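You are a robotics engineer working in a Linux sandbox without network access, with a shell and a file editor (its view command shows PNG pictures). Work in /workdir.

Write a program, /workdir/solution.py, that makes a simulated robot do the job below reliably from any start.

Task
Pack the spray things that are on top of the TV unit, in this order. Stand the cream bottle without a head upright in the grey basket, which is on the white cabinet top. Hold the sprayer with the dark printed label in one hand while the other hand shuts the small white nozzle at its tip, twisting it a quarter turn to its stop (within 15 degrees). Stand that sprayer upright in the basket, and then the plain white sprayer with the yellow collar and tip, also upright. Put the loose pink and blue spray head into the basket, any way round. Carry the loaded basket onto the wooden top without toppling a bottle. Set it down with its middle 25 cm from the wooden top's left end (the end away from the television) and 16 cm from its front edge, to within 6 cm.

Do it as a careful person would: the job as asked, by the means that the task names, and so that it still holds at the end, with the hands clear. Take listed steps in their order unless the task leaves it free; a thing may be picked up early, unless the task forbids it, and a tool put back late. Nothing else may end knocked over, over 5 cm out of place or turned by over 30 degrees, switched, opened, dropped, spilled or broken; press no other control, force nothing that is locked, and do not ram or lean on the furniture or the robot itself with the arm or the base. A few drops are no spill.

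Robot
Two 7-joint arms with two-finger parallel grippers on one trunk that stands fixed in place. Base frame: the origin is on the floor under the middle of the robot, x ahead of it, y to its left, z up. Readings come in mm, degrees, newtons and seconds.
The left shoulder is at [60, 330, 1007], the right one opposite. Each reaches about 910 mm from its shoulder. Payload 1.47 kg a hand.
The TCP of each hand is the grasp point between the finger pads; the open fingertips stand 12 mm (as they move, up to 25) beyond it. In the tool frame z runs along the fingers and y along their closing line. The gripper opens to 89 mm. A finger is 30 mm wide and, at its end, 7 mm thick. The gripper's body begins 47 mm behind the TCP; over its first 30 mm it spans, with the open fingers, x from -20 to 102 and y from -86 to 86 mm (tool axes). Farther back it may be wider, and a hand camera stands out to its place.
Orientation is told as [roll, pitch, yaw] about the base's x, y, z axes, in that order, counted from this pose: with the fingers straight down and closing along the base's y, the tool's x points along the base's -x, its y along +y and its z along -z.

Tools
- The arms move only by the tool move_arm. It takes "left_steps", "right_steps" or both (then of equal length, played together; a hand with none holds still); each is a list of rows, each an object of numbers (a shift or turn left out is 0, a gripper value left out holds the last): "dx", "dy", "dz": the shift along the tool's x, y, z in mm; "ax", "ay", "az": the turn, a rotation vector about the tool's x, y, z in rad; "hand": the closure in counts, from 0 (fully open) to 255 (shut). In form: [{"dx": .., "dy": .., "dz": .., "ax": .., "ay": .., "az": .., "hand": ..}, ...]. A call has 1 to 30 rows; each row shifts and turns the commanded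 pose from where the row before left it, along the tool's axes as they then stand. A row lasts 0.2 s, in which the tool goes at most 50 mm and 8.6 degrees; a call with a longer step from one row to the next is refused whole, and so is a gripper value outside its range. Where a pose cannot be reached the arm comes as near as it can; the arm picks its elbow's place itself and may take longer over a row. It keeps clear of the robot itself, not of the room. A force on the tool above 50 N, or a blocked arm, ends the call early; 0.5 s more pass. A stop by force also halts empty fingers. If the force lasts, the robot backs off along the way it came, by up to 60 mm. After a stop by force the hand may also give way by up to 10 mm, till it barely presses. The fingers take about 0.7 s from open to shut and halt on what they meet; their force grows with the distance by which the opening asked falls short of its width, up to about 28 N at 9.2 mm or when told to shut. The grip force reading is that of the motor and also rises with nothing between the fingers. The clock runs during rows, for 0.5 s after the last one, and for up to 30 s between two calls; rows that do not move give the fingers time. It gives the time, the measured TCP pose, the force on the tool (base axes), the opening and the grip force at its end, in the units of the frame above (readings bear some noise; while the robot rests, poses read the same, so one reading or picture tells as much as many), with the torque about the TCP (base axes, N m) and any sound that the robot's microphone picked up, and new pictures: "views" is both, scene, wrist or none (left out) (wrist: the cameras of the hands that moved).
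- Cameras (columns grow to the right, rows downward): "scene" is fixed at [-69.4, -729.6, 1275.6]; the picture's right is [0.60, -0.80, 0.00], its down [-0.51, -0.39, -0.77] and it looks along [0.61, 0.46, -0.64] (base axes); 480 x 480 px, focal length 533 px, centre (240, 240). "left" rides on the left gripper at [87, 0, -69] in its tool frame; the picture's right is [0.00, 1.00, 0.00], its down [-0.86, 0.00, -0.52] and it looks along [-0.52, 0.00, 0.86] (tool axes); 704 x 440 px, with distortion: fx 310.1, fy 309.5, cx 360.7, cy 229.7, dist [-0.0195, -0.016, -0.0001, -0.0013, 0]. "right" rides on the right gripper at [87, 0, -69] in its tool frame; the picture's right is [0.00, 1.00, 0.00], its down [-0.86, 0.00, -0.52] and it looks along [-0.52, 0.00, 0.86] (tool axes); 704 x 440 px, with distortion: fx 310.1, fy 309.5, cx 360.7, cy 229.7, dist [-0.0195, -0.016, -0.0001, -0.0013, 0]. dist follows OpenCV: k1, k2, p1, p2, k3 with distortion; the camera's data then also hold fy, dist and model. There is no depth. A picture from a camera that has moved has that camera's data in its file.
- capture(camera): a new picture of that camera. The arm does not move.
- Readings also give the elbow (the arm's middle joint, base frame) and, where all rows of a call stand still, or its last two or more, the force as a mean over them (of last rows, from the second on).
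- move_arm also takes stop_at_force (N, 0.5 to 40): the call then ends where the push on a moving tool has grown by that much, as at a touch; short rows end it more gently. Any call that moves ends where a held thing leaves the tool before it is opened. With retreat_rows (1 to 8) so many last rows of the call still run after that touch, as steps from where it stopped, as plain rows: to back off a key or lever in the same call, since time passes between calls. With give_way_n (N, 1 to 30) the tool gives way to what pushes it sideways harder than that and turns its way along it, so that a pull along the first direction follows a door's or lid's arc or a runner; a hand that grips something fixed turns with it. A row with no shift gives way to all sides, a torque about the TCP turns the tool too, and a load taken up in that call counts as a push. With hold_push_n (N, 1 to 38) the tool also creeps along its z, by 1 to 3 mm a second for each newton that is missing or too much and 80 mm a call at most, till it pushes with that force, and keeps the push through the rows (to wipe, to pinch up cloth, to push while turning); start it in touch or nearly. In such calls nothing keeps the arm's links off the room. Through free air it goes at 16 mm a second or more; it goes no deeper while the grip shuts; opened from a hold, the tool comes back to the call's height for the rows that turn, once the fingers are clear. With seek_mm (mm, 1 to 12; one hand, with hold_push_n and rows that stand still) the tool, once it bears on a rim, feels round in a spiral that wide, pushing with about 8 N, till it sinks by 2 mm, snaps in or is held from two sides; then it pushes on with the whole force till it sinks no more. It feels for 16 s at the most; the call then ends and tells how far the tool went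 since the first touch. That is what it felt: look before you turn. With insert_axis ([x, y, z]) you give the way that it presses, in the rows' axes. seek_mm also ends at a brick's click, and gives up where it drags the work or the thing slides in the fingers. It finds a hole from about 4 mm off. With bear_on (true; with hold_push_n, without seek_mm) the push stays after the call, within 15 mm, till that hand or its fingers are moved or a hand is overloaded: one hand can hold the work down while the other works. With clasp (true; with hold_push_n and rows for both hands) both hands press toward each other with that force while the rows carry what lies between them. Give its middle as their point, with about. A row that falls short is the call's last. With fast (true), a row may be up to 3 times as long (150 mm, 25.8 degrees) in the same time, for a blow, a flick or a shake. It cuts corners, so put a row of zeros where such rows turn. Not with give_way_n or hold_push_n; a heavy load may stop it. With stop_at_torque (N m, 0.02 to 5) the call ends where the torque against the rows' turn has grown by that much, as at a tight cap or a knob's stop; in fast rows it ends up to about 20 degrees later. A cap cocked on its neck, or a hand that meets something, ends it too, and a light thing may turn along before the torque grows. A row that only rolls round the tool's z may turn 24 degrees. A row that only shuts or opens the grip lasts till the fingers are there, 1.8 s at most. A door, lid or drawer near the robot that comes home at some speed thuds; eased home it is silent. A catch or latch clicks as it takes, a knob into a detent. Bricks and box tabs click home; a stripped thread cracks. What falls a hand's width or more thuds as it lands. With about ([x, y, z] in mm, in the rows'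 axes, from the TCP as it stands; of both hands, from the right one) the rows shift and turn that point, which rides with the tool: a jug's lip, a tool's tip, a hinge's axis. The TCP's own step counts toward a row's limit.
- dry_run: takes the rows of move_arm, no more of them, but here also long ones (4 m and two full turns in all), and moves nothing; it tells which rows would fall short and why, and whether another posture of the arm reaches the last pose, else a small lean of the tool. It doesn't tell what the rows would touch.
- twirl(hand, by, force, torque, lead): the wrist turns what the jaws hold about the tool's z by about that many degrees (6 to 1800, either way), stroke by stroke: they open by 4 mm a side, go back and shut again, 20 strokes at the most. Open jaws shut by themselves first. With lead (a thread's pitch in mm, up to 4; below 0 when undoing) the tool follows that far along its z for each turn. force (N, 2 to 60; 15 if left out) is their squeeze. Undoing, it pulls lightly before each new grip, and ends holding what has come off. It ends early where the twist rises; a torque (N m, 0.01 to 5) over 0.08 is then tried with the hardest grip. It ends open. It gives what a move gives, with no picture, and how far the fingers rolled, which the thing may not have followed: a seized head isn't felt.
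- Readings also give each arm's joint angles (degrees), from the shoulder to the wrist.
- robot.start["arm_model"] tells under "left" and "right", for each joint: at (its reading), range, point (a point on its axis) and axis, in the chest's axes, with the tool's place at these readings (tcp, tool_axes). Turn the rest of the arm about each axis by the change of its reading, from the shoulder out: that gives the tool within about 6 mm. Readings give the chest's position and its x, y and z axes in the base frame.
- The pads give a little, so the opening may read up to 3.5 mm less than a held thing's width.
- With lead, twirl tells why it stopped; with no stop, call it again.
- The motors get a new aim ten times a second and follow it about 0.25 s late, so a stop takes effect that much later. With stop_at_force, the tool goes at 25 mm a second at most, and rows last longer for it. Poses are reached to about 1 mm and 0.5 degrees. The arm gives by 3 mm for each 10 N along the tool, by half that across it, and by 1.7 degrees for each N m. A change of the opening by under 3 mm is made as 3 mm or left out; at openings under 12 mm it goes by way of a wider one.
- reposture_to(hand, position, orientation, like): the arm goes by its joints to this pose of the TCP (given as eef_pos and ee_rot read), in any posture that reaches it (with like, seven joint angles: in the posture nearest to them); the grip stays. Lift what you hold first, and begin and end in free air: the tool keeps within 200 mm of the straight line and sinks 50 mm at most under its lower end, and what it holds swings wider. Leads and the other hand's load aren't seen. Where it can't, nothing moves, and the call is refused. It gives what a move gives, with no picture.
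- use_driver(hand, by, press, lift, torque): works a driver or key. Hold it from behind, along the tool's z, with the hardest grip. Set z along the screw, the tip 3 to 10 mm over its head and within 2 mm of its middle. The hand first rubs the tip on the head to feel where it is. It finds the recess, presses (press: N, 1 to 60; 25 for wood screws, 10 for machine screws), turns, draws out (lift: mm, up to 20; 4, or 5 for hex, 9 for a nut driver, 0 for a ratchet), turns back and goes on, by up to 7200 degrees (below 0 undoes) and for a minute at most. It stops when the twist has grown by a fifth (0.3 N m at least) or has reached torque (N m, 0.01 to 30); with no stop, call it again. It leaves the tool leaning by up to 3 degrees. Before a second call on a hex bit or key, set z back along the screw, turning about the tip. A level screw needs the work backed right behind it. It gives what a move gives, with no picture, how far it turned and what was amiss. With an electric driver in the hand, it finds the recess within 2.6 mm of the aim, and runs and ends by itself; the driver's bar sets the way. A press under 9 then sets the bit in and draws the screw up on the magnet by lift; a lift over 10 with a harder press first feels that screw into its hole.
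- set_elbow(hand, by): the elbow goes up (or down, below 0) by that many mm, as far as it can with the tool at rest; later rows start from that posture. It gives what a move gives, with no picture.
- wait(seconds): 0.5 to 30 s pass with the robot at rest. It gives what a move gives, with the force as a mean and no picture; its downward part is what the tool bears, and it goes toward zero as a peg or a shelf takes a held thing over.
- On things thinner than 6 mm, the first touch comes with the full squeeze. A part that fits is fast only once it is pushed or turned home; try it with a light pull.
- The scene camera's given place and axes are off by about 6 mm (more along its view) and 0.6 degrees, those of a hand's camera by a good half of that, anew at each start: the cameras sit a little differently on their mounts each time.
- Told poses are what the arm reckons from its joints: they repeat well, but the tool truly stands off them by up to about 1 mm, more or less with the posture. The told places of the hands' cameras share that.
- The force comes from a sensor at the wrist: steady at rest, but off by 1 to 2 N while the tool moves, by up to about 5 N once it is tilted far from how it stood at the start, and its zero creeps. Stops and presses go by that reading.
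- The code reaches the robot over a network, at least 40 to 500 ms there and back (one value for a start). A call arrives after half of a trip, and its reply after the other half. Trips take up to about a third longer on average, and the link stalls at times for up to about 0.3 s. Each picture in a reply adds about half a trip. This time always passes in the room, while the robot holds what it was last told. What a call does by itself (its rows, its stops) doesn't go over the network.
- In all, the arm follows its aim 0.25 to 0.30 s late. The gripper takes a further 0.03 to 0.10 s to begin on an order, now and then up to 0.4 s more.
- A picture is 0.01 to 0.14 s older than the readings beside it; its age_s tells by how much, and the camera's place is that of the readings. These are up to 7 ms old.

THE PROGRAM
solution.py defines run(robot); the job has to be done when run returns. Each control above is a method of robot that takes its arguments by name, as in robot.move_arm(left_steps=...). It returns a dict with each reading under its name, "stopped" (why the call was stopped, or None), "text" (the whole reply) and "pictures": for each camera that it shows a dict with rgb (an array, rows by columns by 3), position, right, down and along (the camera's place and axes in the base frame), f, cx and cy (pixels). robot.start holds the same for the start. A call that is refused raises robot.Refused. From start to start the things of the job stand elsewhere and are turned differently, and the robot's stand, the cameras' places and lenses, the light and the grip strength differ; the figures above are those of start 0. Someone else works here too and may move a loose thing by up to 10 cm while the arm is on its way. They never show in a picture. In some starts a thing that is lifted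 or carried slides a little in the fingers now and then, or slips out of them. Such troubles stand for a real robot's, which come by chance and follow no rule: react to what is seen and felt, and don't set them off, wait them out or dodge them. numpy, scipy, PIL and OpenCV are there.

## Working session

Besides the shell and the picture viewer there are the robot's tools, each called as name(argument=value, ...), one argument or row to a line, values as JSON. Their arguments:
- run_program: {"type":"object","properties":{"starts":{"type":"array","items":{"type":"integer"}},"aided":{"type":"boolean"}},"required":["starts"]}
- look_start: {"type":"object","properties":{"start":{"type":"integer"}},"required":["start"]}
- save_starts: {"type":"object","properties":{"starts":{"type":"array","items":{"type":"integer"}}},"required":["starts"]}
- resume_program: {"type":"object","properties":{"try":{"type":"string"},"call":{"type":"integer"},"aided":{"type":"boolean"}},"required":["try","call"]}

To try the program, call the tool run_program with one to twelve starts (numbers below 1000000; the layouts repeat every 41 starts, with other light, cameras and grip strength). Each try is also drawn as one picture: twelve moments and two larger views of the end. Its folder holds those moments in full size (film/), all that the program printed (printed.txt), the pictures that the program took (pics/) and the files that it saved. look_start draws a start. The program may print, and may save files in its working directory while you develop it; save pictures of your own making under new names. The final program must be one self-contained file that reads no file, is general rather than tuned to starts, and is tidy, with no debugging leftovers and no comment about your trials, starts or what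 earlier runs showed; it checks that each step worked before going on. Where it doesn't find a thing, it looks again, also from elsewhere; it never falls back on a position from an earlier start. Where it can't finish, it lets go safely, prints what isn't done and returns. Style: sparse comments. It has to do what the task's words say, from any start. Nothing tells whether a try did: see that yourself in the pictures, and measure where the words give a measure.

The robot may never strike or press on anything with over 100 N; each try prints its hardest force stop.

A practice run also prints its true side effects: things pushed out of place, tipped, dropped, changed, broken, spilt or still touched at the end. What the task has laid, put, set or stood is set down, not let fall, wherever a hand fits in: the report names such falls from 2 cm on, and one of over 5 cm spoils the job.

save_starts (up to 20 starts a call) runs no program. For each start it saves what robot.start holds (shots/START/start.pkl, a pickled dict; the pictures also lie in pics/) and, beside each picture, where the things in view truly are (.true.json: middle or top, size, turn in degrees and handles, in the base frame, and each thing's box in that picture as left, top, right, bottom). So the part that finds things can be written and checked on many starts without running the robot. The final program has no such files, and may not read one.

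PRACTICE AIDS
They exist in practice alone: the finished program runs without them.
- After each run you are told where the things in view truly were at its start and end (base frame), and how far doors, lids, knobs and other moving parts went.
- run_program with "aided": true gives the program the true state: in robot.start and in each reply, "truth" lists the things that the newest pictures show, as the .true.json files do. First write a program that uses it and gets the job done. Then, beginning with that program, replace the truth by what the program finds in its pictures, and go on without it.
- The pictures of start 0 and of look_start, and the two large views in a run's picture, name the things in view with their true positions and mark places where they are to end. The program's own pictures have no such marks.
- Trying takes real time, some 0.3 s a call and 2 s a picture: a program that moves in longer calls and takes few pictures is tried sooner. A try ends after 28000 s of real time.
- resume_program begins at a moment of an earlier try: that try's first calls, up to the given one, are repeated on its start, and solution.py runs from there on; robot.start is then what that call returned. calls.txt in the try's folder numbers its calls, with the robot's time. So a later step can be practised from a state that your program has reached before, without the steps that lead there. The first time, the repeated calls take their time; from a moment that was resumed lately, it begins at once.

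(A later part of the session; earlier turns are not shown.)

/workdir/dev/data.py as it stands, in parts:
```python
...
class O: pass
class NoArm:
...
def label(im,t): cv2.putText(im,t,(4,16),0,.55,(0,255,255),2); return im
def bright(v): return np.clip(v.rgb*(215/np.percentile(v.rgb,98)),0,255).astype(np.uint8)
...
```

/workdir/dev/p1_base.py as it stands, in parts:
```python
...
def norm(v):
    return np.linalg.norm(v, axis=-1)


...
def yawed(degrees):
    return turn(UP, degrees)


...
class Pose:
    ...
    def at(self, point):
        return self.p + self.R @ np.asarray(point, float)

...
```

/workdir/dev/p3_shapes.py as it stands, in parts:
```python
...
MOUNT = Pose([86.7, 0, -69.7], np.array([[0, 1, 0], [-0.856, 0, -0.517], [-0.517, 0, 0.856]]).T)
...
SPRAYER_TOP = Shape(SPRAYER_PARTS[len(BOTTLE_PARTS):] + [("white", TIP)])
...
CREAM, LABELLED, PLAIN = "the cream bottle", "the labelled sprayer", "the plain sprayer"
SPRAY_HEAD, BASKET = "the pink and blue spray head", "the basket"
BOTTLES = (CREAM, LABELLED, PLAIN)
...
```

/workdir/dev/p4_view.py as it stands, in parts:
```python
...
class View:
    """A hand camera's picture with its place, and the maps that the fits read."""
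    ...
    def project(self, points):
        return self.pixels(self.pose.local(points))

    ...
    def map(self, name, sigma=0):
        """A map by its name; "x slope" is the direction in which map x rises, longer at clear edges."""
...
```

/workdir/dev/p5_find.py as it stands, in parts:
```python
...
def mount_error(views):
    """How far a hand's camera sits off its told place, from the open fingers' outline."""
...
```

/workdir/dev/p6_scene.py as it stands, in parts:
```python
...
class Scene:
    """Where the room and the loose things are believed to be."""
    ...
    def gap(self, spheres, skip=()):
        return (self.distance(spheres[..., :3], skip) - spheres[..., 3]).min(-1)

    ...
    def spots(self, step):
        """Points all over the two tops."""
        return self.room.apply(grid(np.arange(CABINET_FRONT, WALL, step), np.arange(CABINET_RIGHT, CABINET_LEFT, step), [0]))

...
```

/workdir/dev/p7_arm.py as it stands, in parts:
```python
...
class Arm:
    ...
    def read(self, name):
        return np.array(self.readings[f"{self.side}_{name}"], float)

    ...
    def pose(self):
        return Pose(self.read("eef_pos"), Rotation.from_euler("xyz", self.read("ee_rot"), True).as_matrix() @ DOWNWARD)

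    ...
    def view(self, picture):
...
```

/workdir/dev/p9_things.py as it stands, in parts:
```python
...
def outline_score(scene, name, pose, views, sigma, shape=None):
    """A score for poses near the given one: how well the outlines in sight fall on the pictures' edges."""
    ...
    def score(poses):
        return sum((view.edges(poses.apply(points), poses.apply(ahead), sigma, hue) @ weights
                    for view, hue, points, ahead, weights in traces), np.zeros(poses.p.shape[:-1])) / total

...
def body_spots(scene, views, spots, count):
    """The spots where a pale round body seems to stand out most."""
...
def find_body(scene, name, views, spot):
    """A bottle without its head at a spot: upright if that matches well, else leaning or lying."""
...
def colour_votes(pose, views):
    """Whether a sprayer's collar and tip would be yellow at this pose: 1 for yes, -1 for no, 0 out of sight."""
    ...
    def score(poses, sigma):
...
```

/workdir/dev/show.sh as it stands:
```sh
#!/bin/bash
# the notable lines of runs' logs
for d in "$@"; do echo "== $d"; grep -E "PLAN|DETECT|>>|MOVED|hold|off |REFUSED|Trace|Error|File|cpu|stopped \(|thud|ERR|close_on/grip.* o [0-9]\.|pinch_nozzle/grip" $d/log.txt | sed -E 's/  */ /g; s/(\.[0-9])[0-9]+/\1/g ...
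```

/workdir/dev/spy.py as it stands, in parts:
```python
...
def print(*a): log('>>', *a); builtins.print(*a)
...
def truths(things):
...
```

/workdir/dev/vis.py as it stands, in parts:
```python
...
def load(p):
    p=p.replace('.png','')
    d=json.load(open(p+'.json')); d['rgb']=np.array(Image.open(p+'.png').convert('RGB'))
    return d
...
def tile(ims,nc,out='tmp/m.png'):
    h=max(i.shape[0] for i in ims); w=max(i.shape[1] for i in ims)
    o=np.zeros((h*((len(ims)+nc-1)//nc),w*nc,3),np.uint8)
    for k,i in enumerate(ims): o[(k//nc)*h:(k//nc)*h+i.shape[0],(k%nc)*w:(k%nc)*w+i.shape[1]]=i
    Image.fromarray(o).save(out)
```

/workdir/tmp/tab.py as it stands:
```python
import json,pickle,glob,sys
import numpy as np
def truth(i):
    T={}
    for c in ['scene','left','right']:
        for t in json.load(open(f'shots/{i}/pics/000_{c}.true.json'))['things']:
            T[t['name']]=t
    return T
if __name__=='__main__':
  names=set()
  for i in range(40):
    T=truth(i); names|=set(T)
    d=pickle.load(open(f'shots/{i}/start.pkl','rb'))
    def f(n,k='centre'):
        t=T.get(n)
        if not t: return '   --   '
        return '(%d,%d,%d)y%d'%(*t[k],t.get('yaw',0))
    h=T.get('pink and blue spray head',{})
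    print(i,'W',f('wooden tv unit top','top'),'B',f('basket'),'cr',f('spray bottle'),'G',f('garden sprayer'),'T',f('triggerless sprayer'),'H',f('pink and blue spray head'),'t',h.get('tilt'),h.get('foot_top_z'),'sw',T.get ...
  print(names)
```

run_program(
  starts=[2,3,5,6,8,9],
  aided=true,
)

```text
start 2: the program ran to its end; ended at 337 s after 146 calls; force stops 0; side effects: none; picture: runs/013_start2/film.png
truly, at the start (base frame, mm): spray bottle middle [500.0, -223.0, 519.0], turned -90.0 degrees; grey basket top [491.0, 114.0, 423.0], turned 155.0 degrees; garden sprayer middle [500.0, -373.0, 519.0], turned -90.0 degrees; triggerless white spray head nozzle middle [500.0, -324.0, 645.0], turned to 90.0 degrees (shut 0.0, open 90.0); triggerless sprayer middle [500.0, -543.0, 519.0], turned -90.0 degrees; pink and blue spray head middle [636.0, 11.0, 514.0], turned 89.0 degrees; basket middle [491.0, 114.0, 473.0], turned 155.0 degrees; wooden tv unit top top [560.0, -340.0, 442.0], turned -90.0 degrees; tv light switch middle [703.0, 20.0, 625.0], turned to 6.0 degrees (shut -6.0, open 6.0); triggerless white spray head middle [500.0, -369.0, 550.0], turned -90.0 degrees; wall lights switch middle [703.0, 51.0, 625.0], turned to 6.0 degrees (shut -6.0, open 6.0); ceiling light switch middle [703.0, 82.0, 625.0], turned to 6.0 degrees (shut -6.0, open 6.0); triggerless yellow-tipped spray head nozzle middle [500.0, -494.0, 645.0], turned to 90.0 degrees (shut 0.0, open 90.0); triggerless yellow-tipped spray head middle [500.0, -539.0, 550.0], turned -90.0 degrees; pink and blue spray head trigger middle [635.0, -28.0, 471.0], turned to -0.0 degrees (shut 0.0, open 20.0); pink and blue spray head nozzle middle [634.0, -55.0,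 448.0], turned to 90.0 degrees (shut 0.0, open 90.0)
truly, at the end (base frame, mm): spray bottle middle [609.0, -310.0, 522.0], turned -82.0 degrees; grey basket top [565.0, -313.0, 445.0], turned 90.0 degrees; garden sprayer middle [521.0, -398.0, 522.0], turned 164.0 degrees; triggerless white spray head nozzle middle [568.0, -412.0, 648.0], turned to 0.0 degrees (shut 0.0, open 90.0); triggerless sprayer middle [521.0, -229.0, 522.0], turned -64.0 degrees; pink and blue spray head middle [626.0, -210.0, 538.0], turned 23.0 degrees; basket middle [565.0, -313.0, 495.0], turned 90.0 degrees; wooden tv unit top top [560.0, -340.0, 442.0], turned -90.0 degrees; triggerless white spray head middle [525.0, -399.0, 553.0], turned 164.0 degrees; triggerless yellow-tipped spray head nozzle middle [500.0, -185.0, 648.0], turned to 90.0 degrees (shut 0.0, open 90.0); triggerless yellow-tipped spray head middle [520.0, -226.0, 553.0], turned -64.0 degrees
truly, parts that move: triggerless white spray head nozzle turns from 0 (shut) to 90 (open) degrees: 90 at the start, -0 to 90 on the way, 0 at the end; tv light switch turns from -6 (shut) to 6 (open) degrees: 6 at the start, 6 to 6 on the way, 6 at the end; wall lights switch turns from -6 (shut) to 6 (open) degrees: 6 at the start, 6 to 6 on the way, 6 at the end; ceiling light switch turns from -6 (shut) to 6 (open) degrees: 6 at the start, 6 to 6 on the way, 6 at the end; triggerless yellow-tipped spray head nozzle turns from 0 (shut) to 90 (open) degrees: 90 at the start, 90 to 90 on the way, 90 at the end; pink and blue spray head trigger turns from 0 (shut) to 20 (open) degrees: -0 at the start, -0 to -0 on the way, -0 at the end; pink and blue spray head nozzle turns from 0 (shut) to 90 (open) degrees: 90 at the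 start, 90 to 90 on the way, 90 at the end; right white drawer slides from 0 (shut) to 260 (open) mm: 0 at the start, 0 to 0 on the way, 0 at the end
Trying again: the pink and blue spray head seems to have moved.
All done.

start 3: the program ran to its end; ended at 888 s after 208 calls; force stops 0; side effects: none; picture: runs/013_start3/film.png
truly, at the start (base frame, mm): spray bottle middle [498.0, -185.0, 519.0], turned 91.0 degrees; grey basket top [536.0, 30.0, 423.0], turned -173.0 degrees; garden sprayer middle [452.0, -370.0, 519.0], turned -90.0 degrees; triggerless white spray head nozzle middle [452.0, -321.0, 645.0], turned to 90.0 degrees (shut 0.0, open 90.0); triggerless sprayer middle [452.0, -540.0, 519.0], turned -90.0 degrees; pink and blue spray head middle [665.0, -85.0, 513.0], turned 4.0 degrees; basket middle [536.0, 30.0, 473.0], turned -173.0 degrees; wooden tv unit top top [560.0, -390.0, 442.0], turned -90.0 degrees; triggerless white spray head middle [452.0, -366.0, 550.0], turned -90.0 degrees; triggerless yellow-tipped spray head nozzle middle [452.0, -491.0, 645.0], turned to 90.0 degrees (shut 0.0, open 90.0); triggerless yellow-tipped spray head middle [452.0, -536.0, 550.0], turned -90.0 degrees; wall lights switch middle [703.0, 1.0, 625.0], turned to 6.0 degrees (shut -6.0, open 6.0); tv light switch middle [703.0, -30.0, 625.0], turned to 6.0 degrees (shut -6.0, open 6.0); ceiling light switch middle [703.0, 32.0, 625.0], turned to 6.0 degrees (shut -6.0, open 6.0)
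truly, at the end (base frame, mm): spray bottle middle [498.0, -185.0, 519.0], turned 91.0 degrees; grey basket top [536.0, 30.0, 423.0], turned -173.0 degrees; garden sprayer middle [452.0, -370.0, 519.0], turned -90.0 degrees; triggerless white spray head nozzle middle [452.0, -321.0, 645.0], turned to 90.0 degrees (shut 0.0, open 90.0); triggerless sprayer middle [452.0, -540.0, 519.0], turned -90.0 degrees; pink and blue spray head middle [665.0, -85.0, 513.0], turned 4.0 degrees; basket middle [536.0, 30.0, 473.0], turned -173.0 degrees; wooden tv unit top top [560.0, -390.0, 442.0], turned -90.0 degrees; triggerless yellow-tipped spray head nozzle middle [452.0, -491.0, 645.0], turned to 90.0 degrees (shut 0.0, open 90.0); triggerless white spray head middle [452.0, -366.0, 550.0], turned -90.0 degrees; triggerless yellow-tipped spray head middle [452.0, -536.0, 550.0], turned -90.0 degrees
truly, parts that move: triggerless white spray head nozzle turns from 0 (shut) to 90 (open) degrees: 90 at the start, 90 to 90 on the way, 90 at the end; triggerless yellow-tipped spray head nozzle turns from 0 (shut) to 90 (open) degrees: 90 at the start, 90 to 90 on the way, 90 at the end; wall lights switch turns from -6 (shut) to 6 (open) degrees: 6 at the start, 6 to 6 on the way, 6 at the end; tv light switch turns from -6 (shut) to 6 (open) degrees: 6 at the start, 6 to 6 on the way, 6 at the end; ceiling light switch turns from -6 (shut) to 6 (open) degrees: 6 at the start, 6 to 6 on the way, 6 at the end; pink and blue spray head trigger turns from 0 (shut) to 20 (open) degrees: -0 at the start, -0 to -0 on the way, -0 at the end; pink and blue spray head nozzle turns from 0 (shut) to 90 (open) degrees: 90 at the start, 90 to 90 on the way, 90 at the end
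Trying again: the plain sprayer is nowhere to be seen.
Trying again: the plain sprayer is nowhere to be seen.
Trying again: the plain sprayer is nowhere to be seen.
Trying again: the plain sprayer is nowhere to be seen.
Trying again: the plain sprayer is nowhere to be seen.
Trying again: the plain sprayer is nowhere to be seen.
Trying again: the plain sprayer is nowhere to be seen.
Trying again: the plain sprayer is nowhere to be seen.
Stopping: too many tries.
Not done: packing the cream bottle, packing the labelled sprayer, packing the plain sprayer, packing the pink and blue spray head, shutting the nozzle, carrying the basket.

start 5: the program ran to its end; ended at 305 s after 132 calls; force stops 0; side effects: none; picture: runs/013_start5/film.png
truly, at the start (base frame, mm): spray bottle middle [534.0, -203.0, 519.0], turned -3.0 degrees; grey basket top [570.0, 61.0, 423.0], turned -90.0 degrees; garden sprayer middle [550.0, -327.0, 519.0], turned -90.0 degrees; triggerless white spray head nozzle middle [550.0, -279.0, 645.0], turned to 90.0 degrees (shut 0.0, open 90.0); triggerless sprayer middle [550.0, -497.0, 519.0], turned -90.0 degrees; pink and blue spray head middle [719.0, -58.0, 513.0], turned 55.0 degrees; basket middle [570.0, 61.0, 473.0], turned -90.0 degrees; wooden tv unit top top [610.0, -390.0, 442.0], turned -90.0 degrees; triggerless white spray head middle [550.0, -323.0, 550.0], turned -90.0 degrees; triggerless yellow-tipped spray head nozzle middle [550.0, -449.0, 645.0], turned to 90.0 degrees (shut 0.0, open 90.0); ceiling light switch middle [753.0, 32.0, 625.0], turned to 6.0 degrees (shut -6.0, open 6.0); wall lights switch middle [753.0, 1.0, 625.0], turned to 6.0 degrees (shut -6.0, open 6.0); tv light switch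 middle [753.0, -30.0, 625.0], turned to 6.0 degrees (shut -6.0, open 6.0); triggerless yellow-tipped spray head middle [550.0, -493.0, 550.0], turned -90.0 degrees; pink and blue spray head trigger middle [701.0, -82.0, 463.0], turned to -0.0 degrees (shut 0.0, open 20.0)
truly, at the end (base frame, mm): spray bottle middle [652.0, -361.0, 522.0], turned 27.0 degrees; grey basket top [612.0, -360.0, 445.0], turned -90.0 degrees; garden sprayer middle [567.0, -278.0, 522.0], turned -124.0 degrees; triggerless white spray head nozzle middle [594.0, -238.0, 648.0], turned to 0.0 degrees (shut 0.0, open 90.0); triggerless sprayer middle [574.0, -445.0, 522.0], turned -33.0 degrees; pink and blue spray head middle [684.0, -435.0, 538.0], turned 20.0 degrees; basket middle [612.0, -360.0, 495.0], turned -90.0 degrees; wooden tv unit top top [610.0, -390.0, 442.0], turned -90.0 degrees; triggerless yellow-tipped spray head nozzle middle [533.0, -418.0, 648.0], turned to 90.0 degrees (shut 0.0, open 90.0); triggerless yellow-tipped spray head middle [571.0, -443.0, 553.0], turned -33.0 degrees; triggerless white spray head middle [569.0, -275.0, 553.0], turned -124.0 degrees; basket middle [420.0, 800.0, 813.0], turned -4.0 degrees
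truly, parts that move: triggerless white spray head nozzle turns from 0 (shut) to 90 (open) degrees: 90 at the start, -0 to 90 on the way, 0 at the end; triggerless yellow-tipped spray head nozzle turns from 0 (shut) to 90 (open) degrees: 90 at the start, 90 to 90 on the way, 90 at the end; ceiling light switch turns from -6 (shut) to 6 (open) degrees: 6 at the start, 6 to 6 on the way, 6 at the end; wall lights switch turns from -6 (shut) to 6 (open) degrees: 6 at the start, 6 to 6 on the way, 6 at the end; tv light switch turns from -6 (shut) to 6 (open) degrees: 6 at the start, 6 to 6 on the way, 6 at the end; pink and blue spray head trigger turns from 0 (shut) to 20 (open) degrees: -0 at the start, -0 to -0 on the way, -0 at the end; pink and blue spray head nozzle turns from 0 (shut) to 90 (open) degrees: 90 at the start, 90 to 90 on the way, 90 at the end
All done.

start 6: the program ran to its end; ended at 275 s after 131 calls; force stops 0; side effects: none; picture: runs/013_start6/film.png
truly, at the start (base frame, mm): spray bottle middle [587.0, -220.0, 519.0], turned 1.0 degrees; grey basket top [553.0, 92.0, 423.0], turned -178.0 degrees; garden sprayer middle [550.0, -371.0, 519.0], turned -90.0 degrees; triggerless white spray head nozzle middle [550.0, -323.0, 645.0], turned to 90.0 degrees (shut 0.0, open 90.0); triggerless sprayer middle [550.0, -541.0, 519.0], turned -90.0 degrees; pink and blue spray head middle [686.0, -49.0, 535.0], turned 92.0 degrees; basket middle [553.0, 92.0, 473.0], turned -178.0 degrees; wooden tv unit top top [610.0, -340.0, 442.0], turned -90.0 degrees; triggerless white spray head middle [550.0, -367.0, 550.0], turned -90.0 degrees; triggerless yellow-tipped spray head nozzle middle [550.0, -493.0, 645.0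], turned to 90.0 degrees (shut 0.0, open 90.0); tv light switch middle [753.0, 20.0, 625.0], turned to 6.0 degrees (shut -6.0, open 6.0); wall lights switch middle [753.0, 51.0, 625.0], turned to 6.0 degrees (shut -6.0, open 6.0); ceiling light switch middle [753.0, 82.0, 625.0], turned to 6.0 degrees (shut -6.0, open 6.0); triggerless yellow-tipped spray head middle [550.0, -537.0, 550.0], turned -90.0 degrees
truly, at the end (base frame, mm): spray bottle middle [560.0, -414.0, 522.0], turned -43.0 degrees; grey basket top [609.0, -311.0, 445.0], turned 90.0 degrees; garden sprayer middle [647.0, -321.0, 522.0], turned 147.0 degrees; triggerless white spray head nozzle middle [687.0, -348.0, 648.0], turned to 0.0 degrees (shut 0.0, open 90.0); triggerless sprayer middle [568.0, -224.0, 522.0], turned -107.0 degrees; pink and blue spray head middle [537.0, -308.0, 538.0], turned 145.0 degrees; basket middle [609.0, -311.0, 495.0], turned 90.0 degrees; wooden tv unit top top [610.0, -340.0, 442.0], turned -90.0 degrees; triggerless yellow-tipped spray head middle [569.0, -220.0, 553.0], turned -107.0 degrees; triggerless white spray head middle [650.0, -323.0, 553.0], turned 147.0 degrees; triggerless yellow-tipped spray head nozzle middle [582.0, -177.0, 648.0], turned to 90.0 degrees (shut 0.0, open 90.0); pink and blue spray head trigger middle [561.0, -325.0, 488.0], turned to -0.0 degrees (shut 0.0, open 20.0)
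truly, parts that move: triggerless white spray head nozzle turns from 0 (shut) to 90 (open) degrees: 90 at the start, -0 to 90 on the way, 0 at the end; triggerless yellow-tipped spray head nozzle turns from 0 (shut) to 90 (open) degrees: 90 at the start, 90 to 90 on the way, 90 at the end; tv light switch turns from -6 (shut) to 6 (open) degrees: 6 at the start, 6 to 6 on the way, 6 at the end; wall lights switch turns from -6 (shut) to 6 (open) degrees: 6 at the start, 6 to 6 on the way, 6 at the end; ceiling light switch turns from -6 (shut) to 6 (open) degrees: 6 at the start, 6 to 6 on the way, 6 at the end; pink and blue spray head trigger turns from 0 (shut) to 20 (open) degrees: -0 at the start, -0 to -0 on the way, -0 at the end; pink and blue spray head nozzle turns from 0 (shut) to 90 (open) degrees: 90 at the start, 90 to 90 on the way, 90 at the end
Trying again: the basket is not where it was.
Trying again: the cream bottle seems to have moved.
All done.

start 8: the program ran to its end; ended at 266 s after 123 calls; force stops 0; side effects: none; picture: runs/013_start8/film.png
truly, at the start (base frame, mm): spray bottle middle [543.0, -243.0, 519.0], turned 91.0 degrees; grey basket top [488.0, 63.0, 423.0], turned 8.0 degrees; garden sprayer middle [533.0, -370.0, 519.0], turned -90.0 degrees; triggerless white spray head nozzle middle [533.0, -321.0, 645.0], turned to 90.0 degrees (shut 0.0, open 90.0); triggerless sprayer middle [533.0, -540.0, 519.0], turned -90.0 degrees; pink and blue spray head middle [670.0, -47.0, 514.0], turned 119.0 degrees; basket middle [488.0, 63.0, 473.0], turned 8.0 degrees; wooden tv unit top top [560.0, -390.0, 442.0], turned -90.0 degrees; triggerless white spray head middle [533.0, -366.0, 550.0], turned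 -90.0 degrees; triggerless yellow-tipped spray head nozzle middle [533.0, -491.0, 645.0], turned to 90.0 degrees (shut 0.0, open 90.0); tv light switch middle [703.0, -30.0, 625.0], turned to 6.0 degrees (shut -6.0, open 6.0); wall lights switch middle [703.0, 2.0, 625.0], turned to 6.0 degrees (shut -6.0, open 6.0); ceiling light switch middle [703.0, 33.0, 625.0], turned to 6.0 degrees (shut -6.0, open 6.0); triggerless yellow-tipped spray head middle [533.0, -536.0, 550.0], turned -90.0 degrees
truly, at the end (base frame, mm): spray bottle middle [522.0, -443.0, 522.0], turned 36.0 degrees; grey basket top [564.0, -362.0, 445.0], turned -90.0 degrees; garden sprayer middle [605.0, -360.0, 522.0], turned 143.0 degrees; triggerless white spray head nozzle middle [643.0, -389.0, 648.0], turned to 0.0 degrees (shut 0.0, open 90.0); triggerless sprayer middle [520.0, -278.0, 522.0], turned -112.0 degrees; pink and blue spray head middle [626.0, -269.0, 538.0], turned 22.0 degrees; basket middle [564.0, -362.0, 495.0], turned -90.0 degrees; wooden tv unit top top [560.0, -390.0, 442.0], turned -90.0 degrees; triggerless yellow-tipped spray head middle [521.0, -275.0, 553.0], turned -112.0 degrees; triggerless yellow-tipped spray head nozzle middle [538.0, -233.0, 648.0], turned to 90.0 degrees (shut 0.0, open 90.0); triggerless white spray head middle [608.0, -362.0, 553.0], turned 143.0 degrees; pink and blue spray head trigger middle [598.0, -280.0, 488.0], turned to -0.0 degrees (shut 0.0, open 20.0)
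truly, parts that move: triggerless white spray head nozzle turns from 0 (shut) to 90 (open) degrees: 90 at the start, -0 to 90 on the way, 0 at the end; triggerless yellow-tipped spray head nozzle turns from 0 (shut) to 90 (open) degrees: 90 at the start, 90 to 90 on the way, 90 at the end; tv light switch turns from -6 (shut) to 6 (open) degrees: 6 at the start, 6 to 6 on the way, 6 at the end; wall lights switch turns from -6 (shut) to 6 (open) degrees: 6 at the start, 6 to 6 on the way, 6 at the end; ceiling light switch turns from -6 (shut) to 6 (open) degrees: 6 at the start, 6 to 6 on the way, 6 at the end; pink and blue spray head trigger turns from 0 (shut) to 20 (open) degrees: -0 at the start, -0 to -0 on the way, -0 at the end; pink and blue spray head nozzle turns from 0 (shut) to 90 (open) degrees: 90 at the start, 90 to 90 on the way, 90 at the end; left white drawer slides from 0 (shut) to 260 (open) mm: 0 at the start, 0 to 0 on the way, 0 at the end
Trying again: the place for the pink and blue spray head has changed.
All done.

start 9: the program ran to its end; ended at 259 s after 136 calls; force stops 0; side effects: none; picture: runs/013_start9/film.png
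truly, at the start (base frame, mm): spray bottle middle [529.0, -160.0, 519.0], turned -177.0 degrees; grey basket top [574.0, 135.0, 423.0], turned -10.0 degrees; garden sprayer middle [509.0, -320.0, 519.0], turned -90.0 degrees; triggerless white spray head nozzle middle [509.0, -271.0, 645.0], turned to 90.0 degrees (shut 0.0, open 90.0); triggerless sprayer middle [509.0, -490.0, 519.0], turned -90.0 degrees; pink and blue spray head middle [636.0, -10.0, 525.0], turned 105.0 degrees; basket middle [574.0, 135.0, 473.0], turned -10.0 degrees; wooden tv unit top top [610.0, -340.0, 442.0], turned -90.0 degrees; wall lights switch middle [753.0, 51.0, 625.0], turned to 6.0 degrees (shut -6.0, open 6.0); ceiling light switch middle [753.0, 82.0, 625.0], turned to 6.0 degrees (shut -6.0, open 6.0); tv light switch middle [753.0, 20.0, 625.0], turned to 6.0 degrees (shut -6.0, open 6.0); triggerless white spray head middle [509.0, -316.0, 550.0], turned -90.0 degrees; triggerless yellow-tipped spray head nozzle middle [509.0, -441.0, 645.0], turned to 90.0 degrees (shut 0.0, open 90.0); triggerless yellow-tipped spray head middle [509.0, -486.0, 550.0], turned -90.0 degrees; pink and blue spray head trigger middle [639.0, -46.0, 479.0], turned to -0.0 degrees (shut 0.0, open 20.0)
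truly, at the end (base frame, mm): spray bottle middle [653.0, -315.0, 522.0], turned 88.0 degrees; grey basket top [611.0, -313.0, 445.0], turned -90.0 degrees; garden sprayer middle [564.0, -398.0, 522.0], turned 144.0 degrees; triggerless white spray head nozzle middle [604.0, -426.0, 648.0], turned to 0.0 degrees (shut 0.0, open 90.0); triggerless sprayer middle [566.0, -230.0, 522.0], turned -125.0 degrees; pink and blue spray head middle [642.0, -218.0, 538.0], turned -169.0 degrees; basket middle [611.0, -313.0, 495.0], turned -90.0 degrees; wooden tv unit top top [610.0, -340.0, 442.0], turned -90.0 degrees; triggerless white spray head middle [567.0, -400.0, 553.0], turned 144.0 degrees; triggerless yellow-tipped spray head middle [569.0, -227.0, 553.0], turned -125.0 degrees; triggerless yellow-tipped spray head nozzle middle [594.0, -190.0, 648.0], turned to 90.0 degrees (shut 0.0, open 90.0); basket middle [420.0, 850.0, 813.0], turned -4.0 degrees
truly, parts that move: triggerless white spray head nozzle turns from 0 (shut) to 90 (open) degrees: 90 at the start, -0 to 90 on the way, 0 at the end; wall lights switch turns from -6 (shut) to 6 (open) degrees: 6 at the start, 6 to 6 on the way, 6 at the end; ceiling light switch turns from -6 (shut) to 6 (open) degrees: 6 at the start, 6 to 6 on the way, 6 at the end; tv light switch turns from -6 (shut) to 6 (open) degrees: 6 at the start, 6 to 6 on the way, 6 at the end; triggerless yellow-tipped spray head nozzle turns from 0 (shut) to 90 (open) degrees: 90 at the start, 90 to 90 on the way, 90 at the end; pink and blue spray head trigger turns from 0 (shut) to 20 (open) degrees: -0 at the start, -0 to -0 on the way, -0 at the end; pink and blue spray head nozzle turns from 0 (shut) to 90 (open) degrees: 90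 at the start, 90 to 90 on the way, 90 at the end; right white drawer slides from 0 (shut) to 260 (open) mm: 0 at the start, 0 to 0 on the way, 0 at the end
All done.
```

```bash
cd /workdir && W=170 dev/show.sh runs/013_start3 | head -40; grep -E "match|>>" runs/013_start6/log.txt | head -30
```

```text
== runs/013_start3
 DETECT bask True bask e2.9/0
 DETECT crea True bask e2.9/0 crea e5.3
 DETECT labe False bask e2.9/0 crea e5.3
 DETECT labe True bask e2.9/0 crea e5.3 labe e172.9/30
 DETECT plai False bask e2.9/0 crea e5.3 labe e172.9/30
 DETECT plai False bask e2.9/0 crea e5.3 labe e172.9/30
 DETECT plai False bask e2.9/0 crea e5.3 labe e172.9/30
 DETECT plai False bask e2.9/0 crea e5.3 labe e172.9/30
 DETECT plai False bask e2.9/0 crea e5.3 labe e172.9/30
 DETECT plai False bask e2.9/0 crea e5.3 labe e172.9/30
 DETECT plai False bask e2.9/0 crea e5.3 labe e172.9/30
 DETECT plai False bask e2.9/0 crea e5.3 labe e172.9/30
 DETECT plai False bask e2.9/0 crea e5.3 labe e172.9/30
>> Trying again: plain sprayer is nowhere to be seen.
 DETECT plai False bask e2.9/0 crea e5.3 labe e172.9/30
 DETECT plai False bask e2.9/0 crea e5.3 labe e172.9/30
 DETECT plai False bask e2.9/0 crea e5.3 labe e172.9/30
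 DETECT plai False bask e2.9/0 crea e5.3 labe e172.9/30
 DETECT plai False bask e2.9/0 crea e5.3 labe e172.9/30
 DETECT plai False bask e2.9/0 crea e5.3 labe e172.9/30
 DETECT plai False bask e2.9/0 crea e5.3 labe e172.9/30
 DETECT plai False bask e2.9/0 crea e5.3 labe e172.9/30
 DETECT plai False bask e2.9/0 crea e5.3 labe e172.9/30
>> Trying again: plain sprayer is nowhere to be seen.
 DETECT plai False bask e2.9/0 crea e5.3 labe e172.9/30
 DETECT plai False bask e2.9/0 crea e5.3 labe e172.9/30
 DETECT plai False bask e2.9/0 crea e5.3 labe e172.9/30
 DETECT plai False bask e2.9/0 crea e5.3 labe e172.9/30
 DETECT plai False bask e2.9/0 crea e5.3 labe e172.9/30
 DETECT plai False bask e2.9/0 crea e5.3 labe e172.9/30
 DETECT plai False bask e2.9/0 crea e5.3 labe e172.9/30
 DETECT plai False bask e2.9/0 crea e5.3 labe e172.9/30
 DETECT plai False bask e2.9/0 crea e5.3 labe e172.9/30
>> Trying again: plain sprayer is nowhere to be seen.
 DETECT plai False bask e2.9/0 crea e5.3 labe e172.9/30
 DETECT plai False bask e2.9/0 crea e5.3 labe e172.9/30
 DETECT plai False bask e2.9/0 crea e5.3 labe e172.9/30
 DETECT plai False bask e2.9/0 crea e5.3 labe e172.9/30
 DETECT plai False bask e2.9/0 crea e5.3 labe e172.9/30
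   match crea q0.74 e1.1 moved 3
   match bask q0.53 e3.4/0 moved 6
   match labe q0.60 e1.4/0 moved 3
   match pink q0.71 e2.1 t174/1 moved 1
   match plai q0.65 e7.7/4 moved 6
   match crea q0.75 e0.6 moved 1
   match labe q0.54 e3.3/0 moved 5
   match pink q0.71 e1.8 t173/1 moved 1
   match bask q0.44 e22.9/0 moved 27
   match pink q0.59 e1.7 t174/1 moved 4
   match crea q0.77 e3.7 moved 1
   match labe q0.68 e3.6/0 moved 2
   match plai q0.75 e3.6/0 moved 5
   match bask q0.49 e2.7/0 moved 15
   match pink q0.55 e3.0 t174/0 moved 6
   match labe q0.65 e3.6/1 moved 4
   match plai q0.77 e3.5/0 moved 5
   match bask q0.52 e4.3/0 moved 7
   match labe q0.64 e6.9/1 moved 2
   match plai q0.73 e4.5/0 moved 3
   match pink q0.64 e3.8 t174/1 moved 1
   match bask q0.55 e9.5/0 moved 5
   match crea q0.69 e4.3 moved 18
   match pink q0.63 e3.5 t174/1 moved 1
   match bask q0.55 e8.4/0 moved 4
   match crea q0.64 e3.8 moved 18
   match bask q0.39 e6.7/0 moved 8
>> Trying again: the basket is not where it was.
   match bask q0.35 e7.0/0 moved 8
   match bask q0.56 e6.1/1 moved 13
```

```bash
cd /workdir && cat dev/ds.py dev/off.py; cat tmp/s1.py; sed -n 1,30p dev/vis.py
```

```text
exec(open('/workdir/dev/data.py').read().split("if __name__")[0])
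HEADS=pickle.load(open('tmp/heads.pkl','rb'))
_sh=pickle.load(open('tmp/shifts.pkl','rb')) if os.path.exists('tmp/shifts.pkl') else {}
def layout(i):
    s=start(i); T=truth(i); V=[]
    for h in('left','right'):
        if (i,h) not in _sh: _sh[i,h]=mount_error([View(s['pictures'][h])]); pickle.dump(_sh,open('tmp/shifts.pkl','wb'))
        a=O(); a.opening=88.9; a.mount_shift=_sh[i,h]; V.append(Arm.view(a,s['pictures'][h]))
    P=truths([v for k,v in T.items()])[0]
    for n,k in((LABELLED,'garden sprayer'),(PLAIN,'triggerless sprayer')):
        if n not in P and k in T: P[n]=Pose(np.array(T[k]['centre'])-[0,0,77.5],yawed(T[k]['yaw']+180))
    if i in HEADS: P[SPRAY_HEAD]=Pose(*HEADS[i])
    sc=Scene(); sc.room=Pose(np.array(T['wooden tv unit top']['top'])*[1,1,0]+[-160,281,0],np.eye(3)); sc.poses=dict(P)
    return V,P,sc
RUNS=['010_start18','011_start41','011_start48','011_start51','011_start73']
def overlay(v,name,poses,size=200,s=2,cols=((0,255,0),(255,0,0)),shape=None,centre=None,out=None):
    sh=shape or SHAPES[name]; im=cv2.resize(bright(v),None,fx=s,fy=s,interpolation=cv2.INTER_CUBIC)
    for p,c in zip(poses,cols):
        pts=p.apply(sh.outline(p,v,4)[0]) if name!=BASKET else p.apply(Basket.rim)
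        for q in (v.project(pts)+.5)*s-.5:
            if abs(q).max()<5000: cv2.circle(im,(int(round(q[0])),int(round(q[1]))),0 if s<2.5 else 1,c,-1)
    c=v.project(poses[0].at(centre if centre is not None else [0,0,40 if name==SPRAY_HEAD else 90]))*s
    c=np.clip(c,0,v.size*s)
    im=cv2.getRectSubPix(im,(int(size*s),int(size*s)),tuple(map(float,c)))
    return im if out is None else cv2.resize(im,(out,out),interpolation=cv2.INTER_AREA)
import sys,os,pickle,json,time,glob
sys.path.insert(0,'/workdir/dev'); sys.path.insert(0,'/workdir/tmp'); os.chdir('/workdir')
for f in sorted(glob.glob('dev/p[0-9]_*.py')): exec(compile(open(f).read(),f,'exec'))
from vis import load,tile,ortho
from tab import truth
np.set_printoptions(precision=1,suppress=True,linewidth=170)
def start(i): return pickle.load(open(f'shots/{i}/start.pkl','rb'))
def toolpose(s,h): return Pose(s[h+'_eef_pos'],Rotation.from_euler('xyz',s[h+'_ee_rot'],degrees=True).as_matrix()@DOWNWARD)
def draw(view,pts,col=(0,255,0),im=None,s=1,gain=1.5):
    if im is None: im=cv2.resize(np.clip(view.rgb*float(gain),0,255).astype(np.uint8),None,fx=s,fy=s,interpolation=cv2.INTER_CUBIC)
    for p in (view.project(np.asarray(pts).reshape(-1,3))+.5)*s-.5:
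        if abs(p).max()<5000: cv2.circle(im,(int(round(p[0])),int(round(p[1]))),0 if s<2 else 1,col,-1)
    return im
def fingers_hidden(tool,w=89):
    return [tool.apply(np.array([[x,k*y,z] for x in(-19,20) for y,z in [(w/2-3,15+13*(1-(w/89)**2)),(w/2+12,15+13*(1-(w/89)**2)),(w/2+22,-25),(w/2+45,-50),(w/2-10,-50)]])) for k in(1,-1)]
def startviews(i):
    s=start(i); V=[]
    for h in['left','right']:
        sh=mount_error([View(s['pictures'][h])]); V.append(View(s['pictures'][h],sh,fingers_hidden(toolpose(s,h))))
    return V
exec(open('/workdir/dev/ds.py').read())
np.set_printoptions(precision=0)
for i in map(int,sys.argv[1:]):
    V,P,true=layout(i); t=time.time(); sc=Scene(); sc.room,q=find_room(V); out='room q%.2f e%d'%(q,norm(sc.room.p-true.room.p))
    b,q=find_basket(sc,V,sc.spots(14),np.arange(0,180,7.5)); sc.put(BASKET,b); out+=' | B q%.2f e%d %.0fs'%(q,norm(b.p-P[BASKET].p),time.time()-t)
    F=find_bottles(sc,V,sc.spots(8),list(BOTTLES))
    for n in BOTTLES: out+=' | %s '%n[4:7]+('--' if n not in F else '?' if n not in P else '%d/%d t%d'%(norm(F[n].p-P[n].p),P[n].gap(F[n])[1]*(n!=CREAM),F[n].tilt))
    sc.poses.update(F); s=pink_spot(sc,V,sc.spots(6)); out+=' | H '+('--' if s is None else '%d'%norm(s-P[SPRAY_HEAD].at([5,0,66])) if SPRAY_HEAD in P else '?')
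    print(i,out,'%.0fs'%(time.time()-t),flush=True)
import json,numpy as np,cv2
from PIL import Image
def load(p):
    p=p.replace('.png','')
    d=json.load(open(p+'.json')); d['rgb']=np.array(Image.open(p+'.png').convert('RGB'))
    return d
def proj(d,P):
    R=np.array([d['right'],d['down'],d['along']],float)
    c=(np.asarray(P,float)-np.array(d['position']))@R.T
    z=np.maximum(c[...,2],1e-3); x=c[...,0]/z; y=c[...,1]/z
    k1,k2,p1,p2,k3=d.get('dist',[0]*5)
    r=np.minimum(x*x+y*y,2.6); s=1+k1*r+k2*r*r+k3*r**3
    return np.stack([d['f']*(x*s+2*p1*x*y+p2*(r+2*x*x))+d['cx'],d.get('fy',d['f'])*(y*s+p1*(r+2*y*y)+2*p2*x*y)+d['cy']],-1)
def ortho(d,o,u,v,ur,vr,s=3,grid=10,gain=1.0):
    U,V=np.meshgrid(np.arange(ur[0],ur[1],1/s),np.arange(vr[1],vr[0],-1/s))
    px=proj(d,np.array(o)+U[...,None]*np.array(u)+V[...,None]*np.array(v)).astype(np.float32)
    im=cv2.remap(d['rgb'],px[...,0],px[...,1],cv2.INTER_CUBIC)
    im=np.clip(im*float(gain),0,255).astype(np.uint8)
    if grid:
      for a in range(int(np.ceil(ur[0]/grid))*grid,ur[1],grid):
        for b in range(int(np.ceil(vr[0]/grid))*grid,vr[1],grid):
            cv2.circle(im,(int((a-ur[0])*s),int((vr[1]-b)*s)),1,(255,0,0) if a%(5*grid)==0 or b%(5*grid)==0 else (0,255,0),-1)
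      for a in range(int(np.ceil(ur[0]/grid/5))*grid*5,ur[1],grid*5): cv2.putText(im,str(a),(int((a-ur[0])*s)-8,12),0,.4,(0,255,255))
      for b in range(int(np.ceil(vr[0]/grid/5))*grid*5,vr[1],grid*5): cv2.putText(im,str(b),(0,int((vr[1]-b)*s)+4),0,.4,(0,255,255))
    return im
def tile(ims,nc,out='tmp/m.png'):
    h=max(i.shape[0] for i in ims); w=max(i.shape[1] for i in ims)
    o=np.zeros((h*((len(ims)+nc-1)//nc),w*nc,3),np.uint8)
    for k,i in enumerate(ims): o[(k//nc)*h:(k//nc)*h+i.shape[0],(k%nc)*w:(k%nc)*w+i.shape[1]]=i
    Image.fromarray(o).save(out)
```

```bash
cd /workdir && cat > dev/rec.py <<'EOF'
# views of a run as the program had them (mount shift, finger masks), with truth
exec(open('/workdir/dev/ds.py').read())
class _A:
    def __init__(s,w,shift): s.opening=w; s.mount_shift=shift; s.finger_views=[0]*3; s.other=NoArm()
def recs(run,limit=10**6):
    obs=pickle.load(open(f'runs/{run}/obs.pkl','rb')); out=[]; shift={}
    for cam in('left','right'):
        files=sorted(glob.glob(f'runs/{run}/pics/*_{cam}.png'),key=lambda f:int(os.path.basename(f).split('_')[0])); mine=[o for o in obs if o['cam']==cam]
        for o,f in zip(mine,files): o['file']=f[:-4]
        shift[cam]=mount_error([View(load(o['file'])) for o in mine if o['opening']>88.4 and 'file' in o][:3])
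    for o in obs[:limit]:
        if 'file' not in o: continue
        r=O(); r.other=r.load=None; r.__dict__.update(o)
        r.view=Arm.view(_A(o['opening'],shift[o['cam']]),load(o['file'])); r.run=run; r.view.tool=View(load(o['file'])).pose@MOUNT.inverse
        T={k:v for k,v in o['truth'].items() if not(k=='basket' and v['centre'][2]>700)}
        r.true=truths(T.values())[0]; r.why='/'.join(x for x in o['stack'] if x not in('call','repeat','work','run','note','look','pack','spy_close','pick','g'))
        r.believed={k:Pose(*v) for k,v in o.get('poses',{}).items()}; out.append(r)
    return out
EOF
cat > tmp/r1.py <<'EOF'
exec(open('/workdir/dev/rec.py').read())
R=recs(sys.argv[1],int(sys.argv[3]))[int(sys.argv[2]):]
tile([label(cv2.resize(bright(r.view),None,fx=.6,fy=.6,interpolation=cv2.INTER_AREA),'%d %s %s'%(r.n,r.cam[0],r.why[-22:])) for r in R],3)
EOF
python3 tmp/r1.py 013_start3 0 9; head -30 runs/013_start3/log.txt | cut -c1-130
```

```text
   room q3.81 [ 395.  -110.1    0. ] [-5.  -1.1]
1 t5 l survey/look_at/travel [562.3  45.1 846. ] F [-0.1 -0.1  0. ] o 88.9 2.0  
2 look l survey/look_at/look
   room q3.03 [ 395.4 -111.4    0. ] [-4.6 -2.4]
3 t12 r look_at/park/travel [ 390.6 -419.7  860.5] F [ 0.6 -0.4  0.3] o 88.9 1.0  
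4 t13 l survey/look_at/travel [ 551.  -153.9  835.6] F [-0.1  0.1 -0.1] o 88.9 1.0  
5 look l survey/look_at/look
   room q2.97 [ 397.1 -111.8    0. ] [-2.9 -2.8]
6 t20 r survey/look_at/travel [ 549.9 -517.8  845.7] F [ 0.2 -0.6 -0.1] o 88.9 4.0  
7 look r survey/look_at/look
   room q2.73 [ 398.7 -113.3    0. ] [-1.3 -4.3]
   DETECT bask True bask e2.9/0
   DETECT crea True bask e2.9/0 crea e5.3
   DETECT labe False bask e2.9/0 crea e5.3
8 t51 l find/look_at/travel [566.3  55.4 776.5] F [ 0.1  0.  -0.2] o 88.9 1.0  
9 look l survey/find/look_at/look
10 t55 l look_at/park/travel [390.1 420.5 859.8] F [0.2 0.1 0.1] o 88.9 1.0  
11 t58 r find/look_at/travel [ 542.6 -244.6  776.8] F [ 0.2 -0.1 -0.4] o 88.9 1.0  
12 look r survey/find/look_at/look
   DETECT labe True bask e2.9/0 crea e5.3 labe e172.9/30
   DETECT plai False bask e2.9/0 crea e5.3 labe e172.9/30
13 t80 r find/look_at/travel [571.7  55.3 776.9] F [ 0.4 -0.5  0.2] o 88.9 0.0  
14 look r survey/find/look_at/look
15 t83 r find/look_at/travel [ 543.6 -245.4  777.1] F [ 0.3 -0.8 -0.1] o 88.9 2.0  
16 look r survey/find/look_at/look
   DETECT plai False bask e2.9/0 crea e5.3 labe e172.9/30
17 t92 r find/look_at/travel [ 543.8 -514.7  777. ] F [ 0.2 -0.8  0. ] o 88.9 1.0  
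18 look r survey/find/look_at/look
   DETECT plai False bask e2.9/0 crea e5.3 labe e172.9/30
19 t103 r find/look_at/travel [583.3 -87.5 766.7] F [ 0.9 -1.3  0.3] o 88.9 1.0  
```

View /workdir/tmp/m.png

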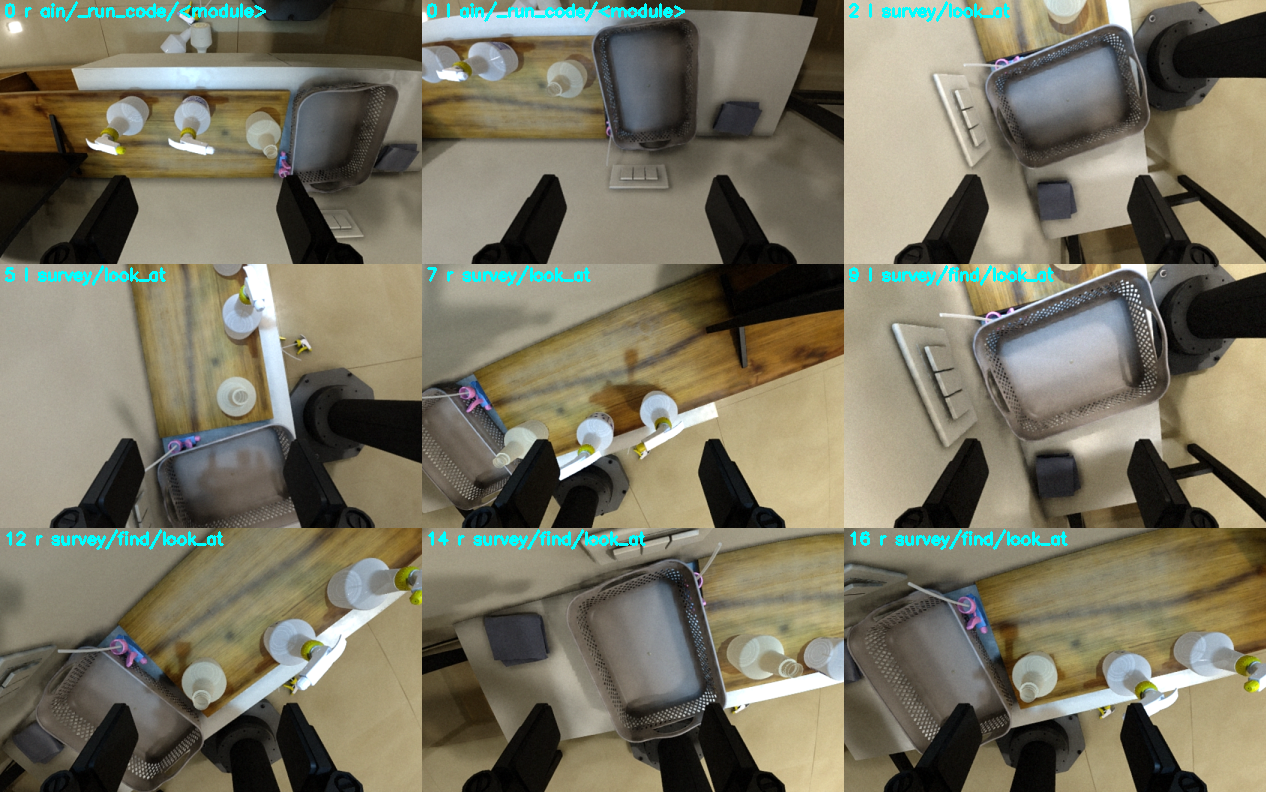

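```bash
cd /workdir && cat > tmp/c4.py <<'EOF'
exec(open('/workdir/dev/rec.py').read())
def world(R):
    sc=Scene(); sc.room=Pose([x.room for x in R if getattr(x,'room',None) is not None][-1],np.eye(3)); P={}
    for r in R[:5]: P.update(r.true)
    sc.poses={BASKET:P[BASKET]}; return sc,P
if __name__=='__main__':
  for run in sys.argv[1:]:
    R=recs(run,5); sc,P=world(R); V=[r.view for r in R]; print(run)
    for spot in body_spots(sc,V,sc.spots(8),6):
        body,q=find_body(sc,CREAM,V,spot); n=min(BOTTLES,key=lambda k:norm(P[k].p-body.p))
        if q<.3: print('   weak %.2f'%q,n[4:8],'%.0f'%norm(P[n].p-body.p)); continue
        turns = body @ Pose(np.zeros(3), yawed(np.arange(0, 360, 10)))
        scores = [outline_score(sc, LABELLED, pose, V, 1.5, SPRAYER_TOP) for pose in turns]
        val=np.array([score(pose) * length for pose, (score, length) in zip(turns, scores)]); s=turns[np.argmax(val)]
        print('  ',n[4:8],'q%.2f e%.0f yawerr %.0f'%(q,norm(P[n].p-body.p),s.gap(P[n])[1]),'votes',np.round(colour_votes(s,V),2).tolist(),'per view',[[round(float(x),1) for x in colour_votes(s,[v])] for v in V])
EOF
python3 tmp/c4.py 013_start3 013_start2 013_start5 013_start8 012_start24
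```

```text
013_start3
   crea q0.53 e5 yawerr 103 votes [-1.0, -1.0] per view [[-1.0, -1.0], [-1.0, -1.0], [0.0, 0.0], [-1.0, -1.0], [0.0, 0.0]]
   labe q0.32 e4 yawerr 4 votes [1.0, -1.0] per view [[1.0, -1.0], [0.2, -1.0], [0.0, 0.0], [0.9, -1.0], [1.0, 0.0]]
   weak 0.21 crea 152
   plai q0.37 e3 yawerr 9 votes [1.0, -0.44999998807907104] per view [[1.0, 0.1], [0.0, 0.0], [0.0, 0.0], [0.0, 0.0], [1.0, -1.0]]
   weak 0.19 crea 155
   weak 0.15 crea 158
013_start2
   crea q0.56 e1 yawerr 116 votes [-1.0, -1.0] per view [[-1.0, -1.0], [-1.0, -1.0], [0.0, 0.0], [-1.0, -1.0], [0.0, 0.0]]
   labe q0.53 e2 yawerr 3 votes [1.0, -1.0] per view [[1.0, -1.0], [1.0, -1.0], [0.0, 0.0], [1.0, -1.0], [1.0, -1.0]]
   weak 0.22 crea 258
   plai q0.59 e2 yawerr 10 votes [1.0, -1.0] per view [[1.0, 0.0], [0.0, 0.0], [0.0, 0.0], [0.0, 0.0], [1.0, -1.0]]
   weak 0.27 crea 246
   weak 0.16 crea 162
013_start5
   plai q0.55 e4 yawerr 6 votes [-1.0, 1.0] per view [[0.0, 0.0], [0.0, 0.0], [0.0, 0.0], [0.0, 0.0], [-1.0, 1.0]]
   crea q0.51 e3 yawerr 87 votes [-1.0, -1.0] per view [[-1.0, 0.0], [-1.0, -1.0], [0.0, 0.0], [-1.0, -1.0], [-1.0, -1.0]]
   labe q0.47 e3 yawerr 0 votes [1.0, -1.0] per view [[1.0, -1.0], [1.0, -1.0], [0.0, 0.0], [1.0, -1.0], [0.8, -1.0]]
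   weak 0.23 crea 164
   crea q0.37 e453 yawerr 172 votes [-1.0, -1.0] per view [[-1.0, -1.0], [-1.0, -1.0], [-1.0, -1.0], [0.0, 0.0], [0.0, 0.0]]
   weak 0.14 crea 121
013_start8
   labe q0.58 e2 yawerr 4 votes [1.0, -1.0] per view [[1.0, -1.0], [1.0, -1.0], [0.0, 0.0], [-0.0, -1.0], [1.0, -1.0]]
   crea q0.66 e1 yawerr 169 votes [-1.0, -1.0] per view [[-1.0, -1.0], [-1.0, -1.0], [0.0, 0.0], [-1.0, -1.0], [-1.0, -1.0]]
   plai q0.64 e2 yawerr 0 votes [1.0, 1.0] per view [[1.0, 1.0], [0.0, 0.0], [0.0, 0.0], [0.0, 0.0], [-0.9, 1.0]]
   crea q0.34 e214 yawerr 109 votes [-1.0, -1.0] per view [[-1.0, -1.0], [0.0, 0.0], [0.0, 0.0], [-1.0, -1.0], [0.0, 0.0]]
   weak 0.20 crea 185
   weak 0.15 labe 175
012_start24
   crea q0.41 e2 yawerr 81 votes [-1.0, -1.0] per view [[-1.0, -1.0], [0.0, 0.0], [0.0, 0.0], [-1.0, -1.0], [0.0, 0.0]]
   plai q0.36 e6 yawerr 15 votes [1.0, -1.0] per view [[1.0, -1.0], [0.0, 0.0], [0.0, 0.0], [0.0, 0.0], [1.0, -1.0]]
   weak 0.15 crea 135
   labe q0.39 e3 yawerr 3 votes [1.0, -1.0] per view [[1.0, -1.0], [0.0, 0.0], [0.0, 0.0], [1.0, -1.0], [1.0, 0.0]]
   weak 0.19 crea 121
   weak 0.25 crea 181
```

```bash
cd /workdir && cat > tmp/c5.py <<'EOF'
exec(open('/workdir/tmp/c4.py').read().split("if __name__")[0])
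ims=[]
for run in sys.argv[1:]:
    R=recs(run,5); sc,P=world(R)
    for n,k in ((LABELLED,0),(LABELLED,3),(PLAIN,0),(PLAIN,4)):
        v=R[k].view; c=v.project(P[n].at([15,0,170])); 
        a=cv2.getRectSubPix(bright(v),(110,110),tuple(map(float,np.clip(c,0,v.size))))
        y=cv2.getRectSubPix((v.map('yellow')*255).astype(np.uint8),(110,110),tuple(map(float,np.clip(c,0,v.size))))
        ims.append(cv2.resize(np.hstack([a,np.dstack([y]*3)]),None,fx=1.4,fy=1.4))
tile(ims,4)
EOF
python3 tmp/c5.py 013_start3 013_start2 013_start5 013_start8 012_start24 012_start29 013_start9
```

```text
(no output)
```

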